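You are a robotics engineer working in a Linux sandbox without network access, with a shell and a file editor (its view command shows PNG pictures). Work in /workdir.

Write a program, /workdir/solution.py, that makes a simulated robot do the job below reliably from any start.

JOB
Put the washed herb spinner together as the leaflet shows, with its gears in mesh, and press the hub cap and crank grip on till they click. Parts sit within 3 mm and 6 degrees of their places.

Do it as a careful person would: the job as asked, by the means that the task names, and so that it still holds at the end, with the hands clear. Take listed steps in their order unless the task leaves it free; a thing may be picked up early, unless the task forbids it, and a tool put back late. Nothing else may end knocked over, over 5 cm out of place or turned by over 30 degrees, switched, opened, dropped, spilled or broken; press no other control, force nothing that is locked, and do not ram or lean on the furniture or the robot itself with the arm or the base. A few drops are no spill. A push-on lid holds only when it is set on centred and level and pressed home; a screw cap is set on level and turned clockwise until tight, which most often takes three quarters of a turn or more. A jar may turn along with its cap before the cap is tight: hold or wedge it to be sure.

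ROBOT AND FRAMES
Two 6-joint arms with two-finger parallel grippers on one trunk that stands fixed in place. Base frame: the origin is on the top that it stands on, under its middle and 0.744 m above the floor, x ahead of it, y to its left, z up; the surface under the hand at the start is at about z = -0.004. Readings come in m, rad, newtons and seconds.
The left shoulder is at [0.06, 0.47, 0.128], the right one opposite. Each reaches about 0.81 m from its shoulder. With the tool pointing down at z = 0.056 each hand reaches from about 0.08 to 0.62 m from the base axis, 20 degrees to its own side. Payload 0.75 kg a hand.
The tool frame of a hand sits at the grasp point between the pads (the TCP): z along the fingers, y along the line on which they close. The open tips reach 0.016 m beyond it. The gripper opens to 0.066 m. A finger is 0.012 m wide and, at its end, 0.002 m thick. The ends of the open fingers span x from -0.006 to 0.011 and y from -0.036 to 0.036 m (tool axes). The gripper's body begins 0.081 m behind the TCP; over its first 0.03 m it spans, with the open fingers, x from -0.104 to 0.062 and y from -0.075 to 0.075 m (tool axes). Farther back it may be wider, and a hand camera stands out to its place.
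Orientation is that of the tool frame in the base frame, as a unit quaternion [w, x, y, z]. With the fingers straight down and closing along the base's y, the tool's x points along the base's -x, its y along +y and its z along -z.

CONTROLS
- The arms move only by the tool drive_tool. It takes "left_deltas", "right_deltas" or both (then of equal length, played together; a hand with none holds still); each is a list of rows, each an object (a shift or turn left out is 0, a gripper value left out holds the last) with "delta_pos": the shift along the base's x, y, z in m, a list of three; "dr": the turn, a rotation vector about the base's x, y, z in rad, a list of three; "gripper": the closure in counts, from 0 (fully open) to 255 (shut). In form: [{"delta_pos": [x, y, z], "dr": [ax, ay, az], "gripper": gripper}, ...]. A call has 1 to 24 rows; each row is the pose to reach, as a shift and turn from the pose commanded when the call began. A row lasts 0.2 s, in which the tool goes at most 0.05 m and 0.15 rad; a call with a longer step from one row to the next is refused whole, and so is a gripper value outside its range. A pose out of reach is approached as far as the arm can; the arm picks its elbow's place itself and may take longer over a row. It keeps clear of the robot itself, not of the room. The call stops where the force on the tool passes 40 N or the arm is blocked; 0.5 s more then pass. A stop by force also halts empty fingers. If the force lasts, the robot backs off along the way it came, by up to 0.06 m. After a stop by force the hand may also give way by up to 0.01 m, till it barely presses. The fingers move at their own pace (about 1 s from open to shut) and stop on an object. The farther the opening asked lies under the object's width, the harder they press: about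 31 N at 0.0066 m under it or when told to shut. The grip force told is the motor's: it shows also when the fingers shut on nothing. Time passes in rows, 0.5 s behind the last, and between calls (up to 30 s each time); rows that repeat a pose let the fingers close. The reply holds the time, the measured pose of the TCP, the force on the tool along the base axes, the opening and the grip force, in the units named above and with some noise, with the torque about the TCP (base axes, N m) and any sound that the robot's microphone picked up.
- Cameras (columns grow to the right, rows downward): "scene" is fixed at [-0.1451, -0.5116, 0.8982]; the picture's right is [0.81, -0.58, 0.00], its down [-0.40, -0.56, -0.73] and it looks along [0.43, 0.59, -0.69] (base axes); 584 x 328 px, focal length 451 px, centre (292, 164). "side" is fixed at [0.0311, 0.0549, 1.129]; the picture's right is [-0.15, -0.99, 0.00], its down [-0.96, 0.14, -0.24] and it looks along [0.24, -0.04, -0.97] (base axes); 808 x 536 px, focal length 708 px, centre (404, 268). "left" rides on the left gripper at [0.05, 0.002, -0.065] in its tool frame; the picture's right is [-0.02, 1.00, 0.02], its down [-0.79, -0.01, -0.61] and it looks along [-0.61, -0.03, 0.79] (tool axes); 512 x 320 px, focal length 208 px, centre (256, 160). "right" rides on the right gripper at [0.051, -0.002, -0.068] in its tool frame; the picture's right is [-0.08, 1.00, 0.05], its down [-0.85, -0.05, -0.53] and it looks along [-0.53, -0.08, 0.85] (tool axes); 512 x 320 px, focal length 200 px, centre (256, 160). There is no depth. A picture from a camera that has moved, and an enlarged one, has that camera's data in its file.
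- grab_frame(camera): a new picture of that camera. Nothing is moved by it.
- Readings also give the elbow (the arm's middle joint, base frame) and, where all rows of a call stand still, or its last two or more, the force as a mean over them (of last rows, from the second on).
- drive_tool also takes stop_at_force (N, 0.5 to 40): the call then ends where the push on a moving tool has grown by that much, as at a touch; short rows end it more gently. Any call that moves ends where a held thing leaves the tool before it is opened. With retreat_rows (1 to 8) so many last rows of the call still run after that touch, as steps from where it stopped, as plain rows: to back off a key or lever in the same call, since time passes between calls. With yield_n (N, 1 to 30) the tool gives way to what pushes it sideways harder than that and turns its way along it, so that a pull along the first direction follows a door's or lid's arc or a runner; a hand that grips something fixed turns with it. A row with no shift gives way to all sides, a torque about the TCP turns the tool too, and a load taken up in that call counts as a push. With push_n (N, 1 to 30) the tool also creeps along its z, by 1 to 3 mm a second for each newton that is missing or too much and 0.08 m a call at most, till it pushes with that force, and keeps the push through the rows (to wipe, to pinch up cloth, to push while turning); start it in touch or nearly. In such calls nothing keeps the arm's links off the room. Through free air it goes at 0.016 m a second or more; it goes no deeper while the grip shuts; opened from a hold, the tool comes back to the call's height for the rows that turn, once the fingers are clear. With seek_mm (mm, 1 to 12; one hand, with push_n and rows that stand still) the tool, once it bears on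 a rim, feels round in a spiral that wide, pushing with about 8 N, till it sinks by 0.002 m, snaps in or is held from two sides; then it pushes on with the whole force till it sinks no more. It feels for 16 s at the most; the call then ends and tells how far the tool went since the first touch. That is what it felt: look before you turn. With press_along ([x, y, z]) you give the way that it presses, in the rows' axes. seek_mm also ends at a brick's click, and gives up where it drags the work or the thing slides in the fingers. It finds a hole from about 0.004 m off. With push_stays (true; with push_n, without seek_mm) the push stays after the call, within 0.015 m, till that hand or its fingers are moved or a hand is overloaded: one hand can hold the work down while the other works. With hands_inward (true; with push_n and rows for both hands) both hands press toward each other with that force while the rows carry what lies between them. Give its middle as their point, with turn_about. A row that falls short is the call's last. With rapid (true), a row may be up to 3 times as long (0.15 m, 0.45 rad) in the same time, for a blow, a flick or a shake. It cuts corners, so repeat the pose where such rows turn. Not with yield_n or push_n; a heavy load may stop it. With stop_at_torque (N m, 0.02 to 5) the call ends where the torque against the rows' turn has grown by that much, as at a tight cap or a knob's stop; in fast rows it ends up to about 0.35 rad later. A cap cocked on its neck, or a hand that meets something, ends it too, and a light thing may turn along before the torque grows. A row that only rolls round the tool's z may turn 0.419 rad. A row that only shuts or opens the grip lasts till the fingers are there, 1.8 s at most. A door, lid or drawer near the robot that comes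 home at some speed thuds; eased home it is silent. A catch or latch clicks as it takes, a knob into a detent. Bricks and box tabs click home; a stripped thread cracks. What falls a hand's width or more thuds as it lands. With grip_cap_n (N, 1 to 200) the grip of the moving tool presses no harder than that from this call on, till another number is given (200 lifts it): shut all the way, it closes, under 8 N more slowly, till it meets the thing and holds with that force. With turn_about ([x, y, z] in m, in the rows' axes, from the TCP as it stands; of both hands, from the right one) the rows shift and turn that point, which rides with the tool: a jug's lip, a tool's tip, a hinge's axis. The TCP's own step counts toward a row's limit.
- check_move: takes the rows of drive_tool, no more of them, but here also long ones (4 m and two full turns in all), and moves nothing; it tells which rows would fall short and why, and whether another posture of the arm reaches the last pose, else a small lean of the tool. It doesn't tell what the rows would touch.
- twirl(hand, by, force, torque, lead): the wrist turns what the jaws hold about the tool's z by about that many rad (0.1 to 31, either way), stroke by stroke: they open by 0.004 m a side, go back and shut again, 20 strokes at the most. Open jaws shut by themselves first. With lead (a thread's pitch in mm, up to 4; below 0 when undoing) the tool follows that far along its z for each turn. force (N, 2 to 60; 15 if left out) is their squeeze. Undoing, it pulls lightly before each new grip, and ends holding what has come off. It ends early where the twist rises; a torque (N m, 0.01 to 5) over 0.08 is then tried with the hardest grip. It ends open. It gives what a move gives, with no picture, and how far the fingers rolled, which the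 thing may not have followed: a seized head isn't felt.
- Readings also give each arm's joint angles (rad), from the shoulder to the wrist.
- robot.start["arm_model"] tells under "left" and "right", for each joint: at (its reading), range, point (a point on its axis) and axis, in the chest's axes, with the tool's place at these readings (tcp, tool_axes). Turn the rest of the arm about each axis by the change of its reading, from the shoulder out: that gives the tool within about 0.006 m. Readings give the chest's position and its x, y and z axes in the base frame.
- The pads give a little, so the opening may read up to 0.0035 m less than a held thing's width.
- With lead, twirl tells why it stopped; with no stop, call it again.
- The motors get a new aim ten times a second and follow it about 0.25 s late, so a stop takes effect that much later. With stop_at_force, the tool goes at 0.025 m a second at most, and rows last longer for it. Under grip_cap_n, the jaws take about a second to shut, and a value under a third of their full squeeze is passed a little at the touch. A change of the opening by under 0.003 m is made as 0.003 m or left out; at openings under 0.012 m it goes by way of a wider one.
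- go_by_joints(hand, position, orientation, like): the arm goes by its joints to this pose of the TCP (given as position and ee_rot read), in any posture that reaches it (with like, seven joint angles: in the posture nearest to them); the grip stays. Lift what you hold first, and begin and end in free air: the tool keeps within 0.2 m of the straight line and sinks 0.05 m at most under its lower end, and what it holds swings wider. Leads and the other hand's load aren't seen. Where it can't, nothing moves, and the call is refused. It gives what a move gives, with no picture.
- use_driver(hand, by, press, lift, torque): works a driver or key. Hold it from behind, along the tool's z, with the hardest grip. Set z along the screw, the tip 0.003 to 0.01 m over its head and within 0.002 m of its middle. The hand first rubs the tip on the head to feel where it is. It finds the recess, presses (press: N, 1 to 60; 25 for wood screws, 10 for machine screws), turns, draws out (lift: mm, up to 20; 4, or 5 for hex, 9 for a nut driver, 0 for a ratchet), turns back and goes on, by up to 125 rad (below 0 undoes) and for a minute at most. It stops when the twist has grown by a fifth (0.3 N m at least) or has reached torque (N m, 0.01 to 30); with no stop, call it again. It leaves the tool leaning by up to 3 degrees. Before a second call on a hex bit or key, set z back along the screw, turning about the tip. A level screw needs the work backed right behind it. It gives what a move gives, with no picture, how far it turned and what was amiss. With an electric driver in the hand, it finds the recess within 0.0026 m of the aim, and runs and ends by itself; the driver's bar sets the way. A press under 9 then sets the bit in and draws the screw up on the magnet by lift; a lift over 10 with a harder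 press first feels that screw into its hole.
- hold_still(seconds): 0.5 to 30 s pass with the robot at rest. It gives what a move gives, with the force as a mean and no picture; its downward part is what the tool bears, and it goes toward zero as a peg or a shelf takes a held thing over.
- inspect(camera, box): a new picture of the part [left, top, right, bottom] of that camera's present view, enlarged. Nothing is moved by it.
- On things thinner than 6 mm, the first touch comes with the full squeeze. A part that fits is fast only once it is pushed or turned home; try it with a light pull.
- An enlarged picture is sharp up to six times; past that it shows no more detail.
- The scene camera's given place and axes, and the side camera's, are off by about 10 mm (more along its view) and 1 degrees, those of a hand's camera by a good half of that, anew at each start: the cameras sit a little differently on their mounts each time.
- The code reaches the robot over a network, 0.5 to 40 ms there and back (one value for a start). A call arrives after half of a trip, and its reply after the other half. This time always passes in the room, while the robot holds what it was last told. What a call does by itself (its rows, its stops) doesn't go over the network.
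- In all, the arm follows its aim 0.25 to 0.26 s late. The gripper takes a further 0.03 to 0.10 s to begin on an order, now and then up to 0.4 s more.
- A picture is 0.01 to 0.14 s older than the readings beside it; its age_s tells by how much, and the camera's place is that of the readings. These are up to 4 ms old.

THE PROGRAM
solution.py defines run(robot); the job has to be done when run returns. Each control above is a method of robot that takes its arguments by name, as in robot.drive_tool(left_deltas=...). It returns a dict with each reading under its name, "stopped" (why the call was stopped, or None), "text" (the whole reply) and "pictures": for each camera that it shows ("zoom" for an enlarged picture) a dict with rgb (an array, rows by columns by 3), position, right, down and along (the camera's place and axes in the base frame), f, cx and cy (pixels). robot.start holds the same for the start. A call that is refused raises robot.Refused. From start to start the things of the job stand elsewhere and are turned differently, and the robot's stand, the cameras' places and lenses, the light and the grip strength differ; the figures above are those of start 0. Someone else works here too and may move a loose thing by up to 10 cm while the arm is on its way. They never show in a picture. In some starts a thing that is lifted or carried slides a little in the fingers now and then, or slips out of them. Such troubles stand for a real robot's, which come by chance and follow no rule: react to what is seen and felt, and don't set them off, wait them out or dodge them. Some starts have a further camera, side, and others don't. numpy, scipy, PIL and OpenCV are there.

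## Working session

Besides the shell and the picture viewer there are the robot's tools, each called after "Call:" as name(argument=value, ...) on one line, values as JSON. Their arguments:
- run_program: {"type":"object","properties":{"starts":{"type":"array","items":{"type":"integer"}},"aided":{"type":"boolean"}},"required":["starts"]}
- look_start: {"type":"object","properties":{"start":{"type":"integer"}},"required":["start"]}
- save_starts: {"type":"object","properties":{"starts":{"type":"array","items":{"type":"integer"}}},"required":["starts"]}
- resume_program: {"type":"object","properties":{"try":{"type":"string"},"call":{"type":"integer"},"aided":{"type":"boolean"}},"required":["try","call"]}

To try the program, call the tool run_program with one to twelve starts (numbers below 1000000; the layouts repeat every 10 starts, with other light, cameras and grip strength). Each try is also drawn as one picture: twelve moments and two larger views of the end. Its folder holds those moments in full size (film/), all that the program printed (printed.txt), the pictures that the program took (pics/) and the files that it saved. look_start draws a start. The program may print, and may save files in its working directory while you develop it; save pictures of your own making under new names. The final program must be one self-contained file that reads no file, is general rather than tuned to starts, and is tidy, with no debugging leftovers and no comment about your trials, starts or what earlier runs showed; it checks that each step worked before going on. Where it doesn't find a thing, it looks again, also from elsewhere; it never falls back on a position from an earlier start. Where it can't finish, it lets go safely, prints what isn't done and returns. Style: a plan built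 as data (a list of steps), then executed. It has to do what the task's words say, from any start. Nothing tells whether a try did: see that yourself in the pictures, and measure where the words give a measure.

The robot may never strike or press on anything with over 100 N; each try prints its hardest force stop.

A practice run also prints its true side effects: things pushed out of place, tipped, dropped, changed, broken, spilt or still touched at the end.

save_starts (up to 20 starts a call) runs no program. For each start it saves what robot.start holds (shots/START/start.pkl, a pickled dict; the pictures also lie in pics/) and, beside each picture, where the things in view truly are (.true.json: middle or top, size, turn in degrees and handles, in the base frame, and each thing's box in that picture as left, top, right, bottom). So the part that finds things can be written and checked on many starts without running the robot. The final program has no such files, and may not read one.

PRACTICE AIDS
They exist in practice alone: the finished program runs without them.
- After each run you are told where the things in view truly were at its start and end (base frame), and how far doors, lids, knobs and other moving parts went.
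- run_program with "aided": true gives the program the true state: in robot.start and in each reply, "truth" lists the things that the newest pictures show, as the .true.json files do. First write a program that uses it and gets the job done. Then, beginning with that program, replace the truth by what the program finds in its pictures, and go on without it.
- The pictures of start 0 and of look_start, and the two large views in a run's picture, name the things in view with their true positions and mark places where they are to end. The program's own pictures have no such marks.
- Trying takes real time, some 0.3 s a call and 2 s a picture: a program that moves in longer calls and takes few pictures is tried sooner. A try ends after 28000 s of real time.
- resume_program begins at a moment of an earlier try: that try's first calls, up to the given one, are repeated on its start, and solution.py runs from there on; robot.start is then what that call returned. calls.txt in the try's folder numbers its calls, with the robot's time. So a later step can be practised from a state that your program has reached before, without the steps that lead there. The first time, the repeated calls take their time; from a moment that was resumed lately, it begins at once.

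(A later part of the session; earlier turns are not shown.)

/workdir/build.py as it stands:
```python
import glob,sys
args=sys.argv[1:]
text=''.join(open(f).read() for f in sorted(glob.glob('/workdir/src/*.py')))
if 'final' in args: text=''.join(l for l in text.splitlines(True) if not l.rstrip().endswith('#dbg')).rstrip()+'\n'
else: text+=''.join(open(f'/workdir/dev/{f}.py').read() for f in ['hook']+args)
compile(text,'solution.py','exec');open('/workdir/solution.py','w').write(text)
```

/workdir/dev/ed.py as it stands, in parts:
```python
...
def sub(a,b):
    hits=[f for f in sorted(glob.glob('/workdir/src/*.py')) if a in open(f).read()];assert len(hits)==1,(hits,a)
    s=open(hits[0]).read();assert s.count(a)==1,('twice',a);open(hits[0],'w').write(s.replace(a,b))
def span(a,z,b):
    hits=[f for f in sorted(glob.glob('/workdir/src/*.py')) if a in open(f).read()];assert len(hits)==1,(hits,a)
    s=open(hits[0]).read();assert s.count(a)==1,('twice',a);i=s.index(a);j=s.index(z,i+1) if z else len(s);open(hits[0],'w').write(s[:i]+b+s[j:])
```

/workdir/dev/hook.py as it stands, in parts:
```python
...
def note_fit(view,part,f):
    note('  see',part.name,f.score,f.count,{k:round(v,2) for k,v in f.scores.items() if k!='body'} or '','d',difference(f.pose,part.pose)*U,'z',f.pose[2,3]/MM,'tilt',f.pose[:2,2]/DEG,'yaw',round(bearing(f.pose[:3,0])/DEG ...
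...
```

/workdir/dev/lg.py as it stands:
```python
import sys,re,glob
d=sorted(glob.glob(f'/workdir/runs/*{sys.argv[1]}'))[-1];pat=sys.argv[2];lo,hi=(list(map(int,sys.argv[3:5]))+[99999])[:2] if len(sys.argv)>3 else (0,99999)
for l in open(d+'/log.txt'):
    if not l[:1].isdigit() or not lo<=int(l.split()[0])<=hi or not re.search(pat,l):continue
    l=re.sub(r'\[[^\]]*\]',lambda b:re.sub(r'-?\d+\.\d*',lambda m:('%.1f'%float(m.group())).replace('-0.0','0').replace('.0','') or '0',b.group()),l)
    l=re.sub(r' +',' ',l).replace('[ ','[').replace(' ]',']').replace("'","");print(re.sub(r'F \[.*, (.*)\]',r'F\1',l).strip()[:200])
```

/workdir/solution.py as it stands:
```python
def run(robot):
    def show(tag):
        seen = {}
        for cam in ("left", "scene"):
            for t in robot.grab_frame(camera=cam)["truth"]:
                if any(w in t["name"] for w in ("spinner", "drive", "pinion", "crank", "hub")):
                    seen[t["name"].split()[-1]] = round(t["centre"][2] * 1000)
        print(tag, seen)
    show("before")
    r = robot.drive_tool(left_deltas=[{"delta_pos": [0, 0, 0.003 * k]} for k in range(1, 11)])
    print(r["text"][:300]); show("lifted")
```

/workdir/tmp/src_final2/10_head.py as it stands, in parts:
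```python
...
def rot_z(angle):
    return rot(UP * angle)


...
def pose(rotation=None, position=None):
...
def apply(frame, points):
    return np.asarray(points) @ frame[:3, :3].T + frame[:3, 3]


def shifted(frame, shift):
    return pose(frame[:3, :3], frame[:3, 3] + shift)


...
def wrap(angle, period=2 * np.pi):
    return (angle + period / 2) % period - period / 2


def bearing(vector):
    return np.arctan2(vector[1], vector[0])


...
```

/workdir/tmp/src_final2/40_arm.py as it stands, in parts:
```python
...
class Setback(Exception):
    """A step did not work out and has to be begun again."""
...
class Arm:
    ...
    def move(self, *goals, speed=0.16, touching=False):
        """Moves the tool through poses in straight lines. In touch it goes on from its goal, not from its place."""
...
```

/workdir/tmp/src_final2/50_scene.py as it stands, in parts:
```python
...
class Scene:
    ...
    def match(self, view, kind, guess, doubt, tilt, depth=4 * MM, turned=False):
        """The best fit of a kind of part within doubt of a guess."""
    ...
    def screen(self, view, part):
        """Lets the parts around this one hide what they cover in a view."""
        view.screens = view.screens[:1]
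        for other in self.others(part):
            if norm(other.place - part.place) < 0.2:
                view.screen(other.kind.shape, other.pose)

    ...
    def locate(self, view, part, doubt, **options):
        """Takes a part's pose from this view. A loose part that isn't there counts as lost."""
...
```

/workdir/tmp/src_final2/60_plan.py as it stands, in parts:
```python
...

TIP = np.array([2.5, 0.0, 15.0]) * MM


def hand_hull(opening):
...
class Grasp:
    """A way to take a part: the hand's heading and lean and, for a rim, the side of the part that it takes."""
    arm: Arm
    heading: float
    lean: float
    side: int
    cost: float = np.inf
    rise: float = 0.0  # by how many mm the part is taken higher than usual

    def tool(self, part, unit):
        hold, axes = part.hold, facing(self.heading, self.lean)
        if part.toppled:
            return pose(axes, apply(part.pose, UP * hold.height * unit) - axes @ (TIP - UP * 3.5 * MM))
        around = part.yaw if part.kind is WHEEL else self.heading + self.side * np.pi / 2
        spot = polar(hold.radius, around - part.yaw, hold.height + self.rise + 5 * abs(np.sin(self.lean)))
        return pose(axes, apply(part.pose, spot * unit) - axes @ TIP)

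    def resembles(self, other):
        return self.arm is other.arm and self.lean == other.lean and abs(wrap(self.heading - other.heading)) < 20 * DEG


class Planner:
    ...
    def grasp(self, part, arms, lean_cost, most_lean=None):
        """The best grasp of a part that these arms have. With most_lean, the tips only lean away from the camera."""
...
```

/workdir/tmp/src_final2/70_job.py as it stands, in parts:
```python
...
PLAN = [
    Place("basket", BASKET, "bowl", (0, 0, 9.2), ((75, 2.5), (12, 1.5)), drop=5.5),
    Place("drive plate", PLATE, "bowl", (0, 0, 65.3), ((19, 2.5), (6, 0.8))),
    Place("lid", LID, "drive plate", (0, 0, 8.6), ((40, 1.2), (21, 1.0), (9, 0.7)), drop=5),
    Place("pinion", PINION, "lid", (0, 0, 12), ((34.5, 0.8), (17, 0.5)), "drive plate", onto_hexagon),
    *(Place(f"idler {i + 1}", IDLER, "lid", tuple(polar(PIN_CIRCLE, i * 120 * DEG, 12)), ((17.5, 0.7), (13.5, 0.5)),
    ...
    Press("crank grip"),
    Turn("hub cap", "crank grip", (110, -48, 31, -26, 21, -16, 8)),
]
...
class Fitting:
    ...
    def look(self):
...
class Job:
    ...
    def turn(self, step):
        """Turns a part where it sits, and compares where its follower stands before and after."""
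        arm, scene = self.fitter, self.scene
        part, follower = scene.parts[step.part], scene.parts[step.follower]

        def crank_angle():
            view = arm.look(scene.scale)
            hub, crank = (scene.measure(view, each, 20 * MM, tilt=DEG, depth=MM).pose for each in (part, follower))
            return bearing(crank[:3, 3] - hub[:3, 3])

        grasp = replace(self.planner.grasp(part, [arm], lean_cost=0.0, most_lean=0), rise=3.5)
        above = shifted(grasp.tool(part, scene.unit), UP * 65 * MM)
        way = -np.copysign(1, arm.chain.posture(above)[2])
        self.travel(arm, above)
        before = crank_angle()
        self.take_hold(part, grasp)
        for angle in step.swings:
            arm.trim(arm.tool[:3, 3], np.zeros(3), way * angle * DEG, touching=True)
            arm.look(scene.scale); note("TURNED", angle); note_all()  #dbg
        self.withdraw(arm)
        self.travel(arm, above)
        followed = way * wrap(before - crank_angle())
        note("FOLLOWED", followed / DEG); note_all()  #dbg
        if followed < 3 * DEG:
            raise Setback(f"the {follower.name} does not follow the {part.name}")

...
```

```bash
cd /workdir && sed -n '/    def measure/,/    def locate_held/p' src/50_scene.py; sed -n '/    def put/,/^$/p;/    def columns/,/^$/p' src/50_scene.py; cat dev/ed.py; sed -n '/^class Fit/,/^class /p' src/30_view.py | head -40
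```

```text
    def measure(self, view, part, doubt, tilt=2 * DEG, **options):
        """The fit of a part in this view, near where it was. A seated part is known to keep its height and tilt."""
        self.screen(view, part)
        fit = self.match(view, part.kind, part.pose, doubt, tilt, **options)
        note_fit(view, part, fit)  #dbg
        if fit.score < self.SURE_SCORE:
            tilt = tilt if part.seated else 4 * tilt
            wider = self.match(view, part.kind, part.pose, doubt + 15 * MM, tilt, **options)
            note_fit(view, part, wider)  #dbg
            fit = wider if wider.score > fit.score + 0.08 and wider.count > 0.7 * fit.count else fit
        return fit

    def locate(self, view, part, doubt, **options):
        """Takes a part's pose from this view. A loose part that isn't there counts as lost."""
        fit = self.measure(view, part, doubt, **options)
        if fit.score < self.LEAST_SCORE:
            if not part.seated and part.hand is None:
                part.pose = None
            raise Setback(f"the {part.name} is not where it should be")
        self.put(part, fit.pose)
        return fit

    def locate_held(self, view, arm, **options):
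    def columns(self, parts):
        """Upright cylinders that cover these parts: x, y, top and radius of each."""
        columns = [np.zeros((0, 4))]
        for part in parts:
            discs = np.array(part.kind.shape.discs) * self.unit
            tops = apply(part.pose, discs[:, :3]) + UP * discs[:, 3:] * norm(part.pose[:2, 2])
            columns.append(np.c_[tops, discs[:, 3]])
        return np.vstack(columns)

    def put(self, part, new):
        """Gives a part a new pose. The seated parts move as one."""
        change = new @ inv(part.pose)
        for other in self.others():
            if other is part or other.seated and part.seated:
                other.pose = change @ other.pose

import glob
def sub(a,b):
    hits=[f for f in sorted(glob.glob('/workdir/src/*.py')) if a in open(f).read()];assert len(hits)==1,(hits,a)
    s=open(hits[0]).read();assert s.count(a)==1,('twice',a);open(hits[0],'w').write(s.replace(a,b))
def span(a,z,b):
    hits=[f for f in sorted(glob.glob('/workdir/src/*.py')) if a in open(f).read()];assert len(hits)==1,(hits,a)
    s=open(hits[0]).read();assert s.count(a)==1,('twice',a);i=s.index(a);j=s.index(z,i+1) if z else len(s);open(hits[0],'w').write(s[:i]+b+s[j:])
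class Fit:
    pose: np.ndarray
    score: float = 0.0
    count: int = 0
    scores: dict = field(default_factory=dict)
    sure: bool = False
    marked: bool = False  # whether the edges that show its turn were seen


class View:
```

```bash
cd /workdir && grep -n "SURE_SCORE\b.*=" src/50_scene.py | head -2; python - <<'EOF'
exec(open('dev/ed.py').read())
sub("""    rise: float = 0.0  # by how many mm the part is taken higher than usual
""","""    tip: tuple = tuple(TIP)  # the point of the hand that goes to the part's hold
""")
sub("hold.height + self.rise + 5 * abs(np.sin(self.lean)))\n        return pose(axes, apply(part.pose, spot * unit) - axes @ TIP)",
    "hold.height + 5 * abs(np.sin(self.lean)))\n        return pose(axes, apply(part.pose, spot * unit) - axes @ self.tip)")
sub("""TIP = np.array([2.5, 0.0, 15.0]) * MM
""","""TIP = np.array([2.5, 0.0, 15.0]) * MM
ROLLING_TIP = 0.0, 0.0, 18.5 * MM  # on the wrist's axis, and clear of what lies under the part that is turned
""")
sub("(110, -48, 31, -26, 21, -16, 8)","(110, -48, 32, -26, 22, -18, 15, -12, 10, -8, 6, -3)")
sub("""    def locate_held(self, view, arm, **options):""",'''    def locate_round(self, view, part, hub):
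        """Finds a part on the circle on which it goes round a hub, and tells its bearing from there."""
        self.locate(view, hub, 10 * MM, tilt=0.1 * DEG)
        self.screen(view, part)
        centre, radius = pose(None, hub.place), norm((part.place - hub.place)[:2])
        for turn in sorted(range(-180, 180, 20), key=abs):
            guess = centre @ pose(rot_z(turn * DEG)) @ inv(centre) @ part.pose
            fit = self.match(view, part.kind, guess, 10 * MM, DEG, depth=MM)
            note_fit(view, part, fit)  #dbg
            if fit.score > self.SURE_SCORE and abs(norm((fit.pose[:3, 3] - hub.place)[:2]) - radius) < 4 * MM:
                part.pose = fit.pose
                return bearing(part.place - hub.place)
        raise Setback(f"the {part.name} can't be made out")

    def locate_held(self, view, arm, **options):''')
span("""
        def crank_angle():""","        above = shifted(grasp.tool","""        grasp = replace(self.planner.grasp(part, [arm], lean_cost=0.0, most_lean=0), tip=ROLLING_TIP)
""")
sub("before = crank_angle()","before = scene.locate_round(arm.look(scene.scale), follower, part)")
sub("wrap(before - crank_angle())","wrap(before - scene.locate_round(arm.look(scene.scale), follower, part))")
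EOF
sed -n '/    def turn(self, step)/,/    def withdraw/p' src/70_job.py
cat > dev/turns.py <<'EOF'

PLAN[-1:] = PLAN[-1:] * 6
_turn = Job.turn
def hexnow(job):
    robot = job.fitter.robot
    for k in range(2):
        seen = {}
        for cam in ("left", "scene"):
            for t in robot.grab_frame(camera=cam)["truth"]: seen[t["name"]] = t["yaw"]
            if "pinion gear" in seen and "drive plate" in seen:
                return "%d(c%d)" % ((seen["pinion gear"] - seen["drive plate"] + 30) % 60 - 30, (seen["hub cap"] - seen["drive plate"]) % 360)
        job.fitter.move(shifted(job.fitter.tool, (-0.04, 0.02, 0.04)))
    return "?"
def turn(self, step):
    if self.done == 12: print("before", hexnow(self), end=" ")
    try: _turn(self, step)
    except Setback as s: print("[", s, "]", end=" "); raise
    finally: print(hexnow(self), end=" ")
Job.turn = turn
EOF
python build.py turns
```

```text
38:    LEAST_SCORE, SURE_SCORE, LEAST_MARK = 0.3, 0.45, 0.27
    def turn(self, step):
        """Turns a part where it sits, and compares where its follower stands before and after."""
        arm, scene = self.fitter, self.scene
        part, follower = scene.parts[step.part], scene.parts[step.follower]
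        grasp = replace(self.planner.grasp(part, [arm], lean_cost=0.0, most_lean=0), tip=ROLLING_TIP)
        above = shifted(grasp.tool(part, scene.unit), UP * 65 * MM)
        way = -np.copysign(1, arm.chain.posture(above)[2])
        self.travel(arm, above)
        before = scene.locate_round(arm.look(scene.scale), follower, part)
        self.take_hold(part, grasp)
        for angle in step.swings:
            arm.trim(arm.tool[:3, 3], np.zeros(3), way * angle * DEG, touching=True)
            arm.look(scene.scale); note("TURNED", angle); note_all()  #dbg
        self.withdraw(arm)
        self.travel(arm, above)
        followed = way * wrap(before - scene.locate_round(arm.look(scene.scale), follower, part))
        note("FOLLOWED", followed / DEG); note_all()  #dbg
        if followed < 3 * DEG:
            raise Setback(f"the {follower.name} does not follow the {part.name}")

    def withdraw(self, arm):
```

Call:
run_program(starts=[127,132,134,135], aided=true)

```text
start 127: the program ran to its end; ended at 872 s after 1200 calls; force stops 0; side effects: none; picture: runs/057_start127/film.png
truly, at the start (base frame, m): spinner bowl middle [0.382, 0.192, 0.036], turned -80.0 degrees; spinner basket middle [0.239, 0.383, 0.026], turned -87.0 degrees; drive plate middle [0.496, 0.407, 0.022], turned -88.0 degrees; spinner lid middle [0.472, 0.044, 0.008], turned -88.0 degrees; pinion gear middle [0.248, 0.141, 0.003], turned -71.0 degrees; idler gear middle [0.294, 0.513, 0.003], turned -101.0 degrees; idler gear middle [0.342, -0.112, 0.003], turned -91.0 degrees; idler gear middle [0.184, 0.207, 0.003], turned -105.0 degrees; crank wheel middle [0.312, 0.018, 0.016], turned -105.0 degrees; hub cap middle [0.182, -0.022, 0.001], turned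 118.0 degrees; crank grip middle [0.204, 0.277, 0.008], turned 57.0 degrees; filter housing middle [0.277, -0.187, 0.055], turned 108.0 degrees; filter housing middle [0.479, -0.183, 0.055], turned 82.0 degrees; filter housing middle [0.416, -0.257, 0.055], turned 113.0 degrees; purple lolly stick middle [0.278, 0.669, 0.042], turned -88.0 degrees; orange lolly stick middle [0.353, 0.671, 0.042], turned -88.0 degrees
truly, at the end (base frame, m): spinner bowl middle [0.382, 0.192, 0.036], turned -80.0 degrees; spinner basket middle [0.381, 0.192, 0.035], turned -128.0 degrees; drive plate middle [0.381, 0.192, 0.089], turned -117.0 degrees; spinner lid middle [0.381, 0.192, 0.084], turned -73.0 degrees; pinion gear middle [0.381, 0.192, 0.091], turned -120.0 degrees; idler gear middle [0.4, 0.212, 0.091], turned -134.0 degrees; idler gear middle [0.354, 0.199, 0.091], turned 107.0 degrees; idler gear middle [0.389, 0.165, 0.091], turned -86.0 degrees; crank wheel middle [0.381, 0.192, 0.105], turned -139.0 degrees; hub cap middle [0.381, 0.192, 0.115], turned 71.0 degrees; crank grip middle [0.353, 0.168, 0.124], turned 54.0 degrees; resin cartridge middle [0.334, -0.353, 0.04], turned -115.0 degrees; seal ring middle [0.23, -0.489, 0.009], turned -83.0 degrees; seal rest middle [0.23, -0.489, 0.0], turned -83.0 degrees; seal ring middle [0.22, -0.398, 0.009], turned -83.0 degrees; carbon cartridge middle [0.265, -0.314, 0.04], turned -87.0 degrees
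before -3(c191) -1(c191) -2(c191) 0(c187) 1(c188) 0(c187) -3(c188)

start 132: the program ran to its end; ended at 973 s after 1245 calls; force stops 0; side effects: none; picture: runs/057_start132/film.png
truly, at the start (base frame, m): spinner bowl middle [0.449, 0.158, 0.039], turned -63.0 degrees; spinner basket middle [0.477, 0.378, 0.029], turned -102.0 degrees; drive plate middle [0.315, 0.378, 0.026], turned -80.0 degrees; spinner lid middle [0.483, -0.02, 0.012], turned -83.0 degrees; pinion gear middle [0.245, 0.233, 0.008], turned -87.0 degrees; idler gear middle [0.308, 0.491, 0.008], turned -116.0 degrees; idler gear middle [0.318, 0.15, 0.008], turned -108.0 degrees; idler gear middle [0.304, 0.071, 0.008], turned -82.0 degrees; crank wheel middle [0.289, -0.04, 0.02], turned -61.0 degrees; hub cap middle [0.424, -0.161, 0.006], turned 73.0 degrees; crank grip middle [0.294, -0.113, 0.013], turned 60.0 degrees; filter housing middle [0.366, -0.208, 0.06], turned 66.0 degrees; filter housing middle [0.293, -0.251, 0.06], turned 112.0 degrees; orange lolly stick middle [0.328, 0.637, 0.047], turned -82.0 degrees; green lolly stick middle [0.403, 0.647, 0.047], turned -82.0 degrees; stick block middle [0.323, 0.677, 0.014], turned -82.0 degrees
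truly, at the end (base frame, m): spinner bowl middle [0.48, 0.222, 0.039], turned -62.0 degrees; spinner basket middle [0.48, 0.221, 0.038], turned -38.0 degrees; drive plate middle [0.48, 0.221, 0.089], turned -129.0 degrees; spinner lid middle [0.48, 0.221, 0.084], turned -77.0 degrees; pinion gear middle [0.48, 0.221, 0.092], turned -129.0 degrees; idler gear middle [0.499, 0.239, 0.092], turned -36.0 degrees; idler gear middle [0.486, 0.195, 0.092], turned 133.0 degrees; idler gear middle [0.455, 0.229, 0.092], turned 59.0 degrees; crank wheel middle [0.481, 0.221, 0.104], turned 15.0 degrees; hub cap middle [0.48, 0.221, 0.113], turned -130.0 degrees; crank grip middle [0.514, 0.23, 0.122], turned 16.0 degrees; carbon cartridge middle [0.294, -0.372, 0.045], turned -99.0 degrees; seal ring middle [0.196, -0.455, 0.015], turned -71.0 degrees; seal ring middle [0.227, -0.542, 0.015], turned -71.0 degrees; resin cartridge middle [0.352, -0.331, 0.045], turned -121.0 degrees; orange lolly stick middle [0.328, 0.637, 0.047], turned -82.0 degrees
before -1(c4) 0(c5) -1(c5) 0(c5) 1(c5) 6(c5) 0(c359)

start 134: the program ran to its end; ended at 976 s after 1277 calls; force stops 0; side effects: none; picture: runs/057_start134/film.png
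truly, at the start (base frame, m): spinner bowl middle [0.408, 0.157, 0.033], turned -84.0 degrees; spinner basket middle [0.246, 0.369, 0.023], turned -121.0 degrees; drive plate middle [0.455, 0.406, 0.02], turned -80.0 degrees; spinner lid middle [0.468, -0.069, 0.007], turned -103.0 degrees; pinion gear middle [0.237, 0.499, 0.003], turned -98.0 degrees; idler gear middle [0.262, 0.233, 0.003], turned -93.0 degrees; idler gear middle [0.225, 0.157, 0.003], turned -84.0 degrees; idler gear middle [0.327, -0.175, 0.003], turned -127.0 degrees; crank wheel middle [0.282, -0.045, 0.015], turned -83.0 degrees; hub cap middle [0.256, 0.041, 0.001], turned 112.0 degrees; crank grip middle [0.357, -0.103, 0.007], turned 102.0 degrees; filter housing middle [0.404, -0.228, 0.051], turned 142.0 degrees; filter housing middle [0.281, -0.259, 0.051], turned 109.0 degrees; orange lolly stick middle [0.354, 0.611, 0.042], turned -91.0 degrees; purple lolly stick middle [0.279, 0.612, 0.042], turned -91.0 degrees; green lolly stick middle [0.429, 0.61, 0.042], turned -91.0 degrees
truly, at the end (base frame, m): spinner bowl middle [0.408, 0.156, 0.033], turned -82.0 degrees; spinner basket middle [0.408, 0.157, 0.032], turned 158.0 degrees; drive plate middle [0.407, 0.157, 0.081], turned -114.0 degrees; spinner lid middle [0.407, 0.157, 0.077], turned -80.0 degrees; idler gear middle [0.427, 0.174, 0.084], turned -21.0 degrees; idler gear middle [0.412, 0.132, 0.084], turned -55.0 degrees; idler gear middle [0.384, 0.166, 0.084], turned 63.0 degrees; crank wheel middle [0.408, 0.157, 0.096], turned -142.0 degrees; hub cap middle [0.407, 0.157, 0.105], turned 120.0 degrees; crank grip middle [0.381, 0.136, 0.114], turned 103.0 degrees; resin cartridge middle [0.284, -0.382, 0.04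], turned -107.0 degrees; carbon cartridge middle [0.217, -0.375, 0.04], turned -78.0 degrees; purple lolly stick middle [0.279, 0.612, 0.042], turned -91.0 degrees; filter housing middle [0.343, -0.33, 0.051], turned 102.0 degrees; seal ring middle [0.237, -0.504, 0.009], turned -108.0 degrees; orange lolly stick middle [0.354, 0.611, 0.042], turned -91.0 degrees
before 0(c229) 1(c231) 0(c231) 1(c231) 1(c231) 4(c235) 0(c234)

start 135: the program ran to its end; ended at 943 s after 1246 calls; force stops 0; side effects: none; picture: runs/057_start135/film.png
truly, at the start (base frame, m): spinner bowl middle [0.388, 0.118, 0.032], turned -100.0 degrees; spinner basket middle [0.529, 0.311, 0.022], turned -99.0 degrees; drive plate middle [0.358, 0.325, 0.019], turned -75.0 degrees; spinner lid middle [0.477, -0.038, 0.005], turned -74.0 degrees; pinion gear middle [0.49, 0.4, 0.001], turned -95.0 degrees; idler gear middle [0.322, -0.096, 0.001], turned -98.0 degrees; idler gear middle [0.24, 0.145, 0.001], turned -96.0 degrees; idler gear middle [0.226, 0.078, 0.001], turned -133.0 degrees; crank wheel middle [0.25, -0.042, 0.013], turned -92.0 degrees; hub cap middle [0.234, 0.248, -0.002], turned 80.0 degrees; crank grip middle [0.158, -0.138, 0.005], turned 112.0 degrees; sediment cartridge middle [0.421, -0.381, 0.038], turned -59.0 degrees; resin cartridge middle [0.352, -0.379, 0.038], turned -83.0 degrees; carbon cartridge middle [0.272, -0.392, 0.038], turned -42.0 degrees; filter base middle [0.4, -0.58, 0.016], turned -119.0 degrees; filter housing middle [0.485, -0.303, 0.053], turned 122.0 degrees
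truly, at the end (base frame, m): spinner bowl middle [0.387, 0.119, 0.032], turned -101.0 degrees; spinner basket middle [0.387, 0.119, 0.031], turned -167.0 degrees; drive plate middle [0.388, 0.119, 0.082], turned 149.0 degrees; spinner lid middle [0.388, 0.119, 0.077], turned -72.0 degrees; pinion gear middle [0.388, 0.12, 0.084], turned 31.0 degrees; idler gear middle [0.362, 0.125, 0.084], turned 109.0 degrees; idler gear middle [0.406, 0.139, 0.084], turned -11.0 degrees; idler gear middle [0.396, 0.094, 0.084], turned -34.0 degrees; crank wheel middle [0.388, 0.119, 0.097], turned -33.0 degrees; hub cap middle [0.388, 0.119, 0.106], turned -43.0 degrees; crank grip middle [0.418, 0.1, 0.115], turned -66.0 degrees; carbon cartridge middle [0.272, -0.392, 0.038], turned -42.0 degrees; resin cartridge middle [0.352, -0.379, 0.038], turned -83.0 degrees; purple lolly stick middle [0.368, 0.594, 0.04], turned -97.0 degrees; seal ring middle [0.213, -0.482, 0.007], turned -107.0 degrees; filter housing middle [0.189, -0.309, 0.053], turned 40.0 degrees
before -1(c172) -1(c176) 3(c174) 0(c174) 0(c173) 7(c169) 2(c168)
```

```bash
cd /workdir; python dev/swings2.py 057; python dev/lg.py 057_start132 'SETBACK|PICK bowl|SET DOWN' | head; for s in 132 135; do python dev/lg.py 057_start$s 'TURNED -3|FOLLOWED|YAWS' | grep -A1 -E "TURNED -3$|FOLLOWED" | grep YAWS | cut -c1-150 | sed -n '7,12p'; done
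```

```text
057_start127
  head   30 way -1 crank-heading  999 ->   32  slip  -1 later   2  [ 0.08 -1.19  0.84]
  head -105 way  1 crank-heading  -10 -> -146  slip   0 later   0  [1.11 1.2  0.56]
  head   15 way -1 crank-heading  152 ->   20  slip   6 later   1  [ 1.12 -0.24 -0.58]
  head -105 way  1 crank-heading  -11 -> -146  slip   1 later   2  [-0.99  0.8   0.08]
  head   15 way -1 crank-heading  153 ->   18  slip   1 later   5  [ 0.83 -1.18  0.02]
  head -105 way  1 crank-heading  -10 -> -146  slip   1 later   4  [0.13 0.49 1.04]
057_start132
  head  -60 way  1 crank-heading  999 ->   30  slip  -1 later   6  [0.05 0.83 2.14]
  head  -75 way  1 crank-heading  156 ->   23  slip   1 later   5  [1.26 0.85 1.3 ]
  head -105 way  1 crank-heading  165 ->   29  slip   0 later   2  [0.72 1.68 2.04]
  head -120 way  1 crank-heading  158 ->   23  slip   1 later   3  [-0.24  0.55  2.55]
  head -165 way  1 crank-heading  179 ->   45  slip   0 later   3  [0.93 0.71 3.38]
  head  -30 way -1 crank-heading  -21 -> -157  slip   6 later   0  [ 1.21  0.24 -2.58]
057_start134
  head   15 way -1 crank-heading  999 ->   23  slip  -1 later   3  [ 0.59 -0.34 -0.96]
  head -120 way  1 crank-heading   -1 -> -136  slip   0 later   0  [-0.05  0.66  2.29]
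  head   15 way -1 crank-heading  158 ->   22  slip   0 later   0  [ 0.19 -0.36  0.88]
  head -120 way  1 crank-heading   -1 -> -137  slip   0 later   2  [ 1.38 -0.98  2.78]
  head   15 way -1 crank-heading  158 ->   23  slip   5 later   8  [ 1.17 -0.98  1.22]
  head -120 way  1 crank-heading   -1 -> -136  slip   0 later   6  [-0.99  0.93  1.24]
057_start135
  head    0 way -1 crank-heading  999 ->   36  slip  -1 later   9  [-0.23 -1.33 -0.61]
  head   15 way -1 crank-heading  163 ->   27  slip   2 later   2  [-0.05 -0.14 -0.99]
  head   30 way -1 crank-heading  155 ->   18  slip   0 later   0  [-0.67 -0.77  2.43]
  head   60 way -1 crank-heading  161 ->   26  slip   1 later   4  [-0.8  -0.66  1.21]
  head  -45 way -1 crank-heading   31 ->  -96  slip  25 later  23  [ 0.29 -1.33  0.12]
  head  -30 way -1 crank-heading   28 -> -108  slip   6 later   5  [-0.92 -1.45 -0.39]
20 SETBACK the views of the bowl do not agree
679 SET DOWN hub cap [239.7 38.4 19.2] 75.0
797 SET DOWN crank grip [178.4 25.9 26.5] -75.0
1102 YAWS hex 3.0 bowl-62/0 basket-22/0 plate-135/1 lid-78/0 pinion-132/1 idler-35/0 idler134/0 idler63/0 wheel14/1 cap-130/1 grip15/1
1110 YAWS hex 1.0 bowl-62/0 basket-22/0 plate-134/0 lid-78/0 pinion-133/0 idler-35/0 idler134/0 idler63/0 wheel14/0 cap-129/0 grip15/0
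1163 YAWS hex 6.0 bowl-62/0 basket16/0 plate-55/0 lid-77/0 pinion-49/0 idler-102/0 idler68/0 idler-4/0 wheel-10/0 cap-50/0 grip-9/0
1172 YAWS hex 6.0 bowl-62/0 basket16/0 plate-55/0 lid-77/0 pinion-49/0 idler-102/0 idler68/0 idler-4/0 wheel-9/0 cap-50/0 grip-9/0
1220 YAWS hex 0.0 bowl-62/0 basket-38/0 plate-129/0 lid-77/0 pinion-129/0 idler-36/0 idler132/0 idler60/0 wheel15/0 cap-130/0 grip16/0
1230 YAWS hex 0.0 bowl-62/0 basket-38/0 plate-129/0 lid-77/0 pinion-129/0 idler-36/0 idler133/0 idler59/0 wheel15/0 cap-130/0 grip16/0
1113 YAWS hex 0.0 bowl-101/0 basket-60/0 plate-55/1 lid-73/0 pinion-175/0 idler-14/0 idler-134/0 idler-158/0 wheel-76/0 cap118/1 grip-110/0
1121 YAWS hex 0.0 bowl-101/0 basket-60/0 plate-55/0 lid-73/0 pinion-175/0 idler-14/0 idler-134/0 idler-157/0 wheel-76/0 cap118/0 grip-109/0
1168 YAWS hex 7.0 bowl-101/0 basket-117/0 plate-131/0 lid-72/0 pinion116/0 idler41/0 idler-79/0 idler-105/0 wheel-59/0 cap38/0 grip-92/0
1176 YAWS hex 7.0 bowl-101/0 basket-117/0 plate-131/0 lid-72/0 pinion116/0 idler41/0 idler-80/0 idler-105/0 wheel-58/0 cap38/0 grip-91/0
1223 YAWS hex 2.0 bowl-101/0 basket-167/0 plate149/0 lid-72/0 pinion31/0 idler109/0 idler-11/0 idler-34/0 wheel-33/0 cap-43/0 grip-66/0
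1231 YAWS hex 2.0 bowl-101/0 basket-167/0 plate149/0 lid-72/0 pinion31/0 idler109/0 idler-11/0 idler-34/0 wheel-33/0 cap-43/0 grip-66/0
```

```bash
cd /workdir && python build.py final && python tmp/lint.py; awk 'length>120' solution.py | head; grep -n "dbg\|note(\|note_\|open(" solution.py | head; cp solution.py tmp/final_v3.py; rm -rf tmp/src_final3; cp -r src tmp/src_final3; md5sum solution.py
```

```text
['snap']
5d3bccb68cff099346735b7aab0239d3  solution.py
```

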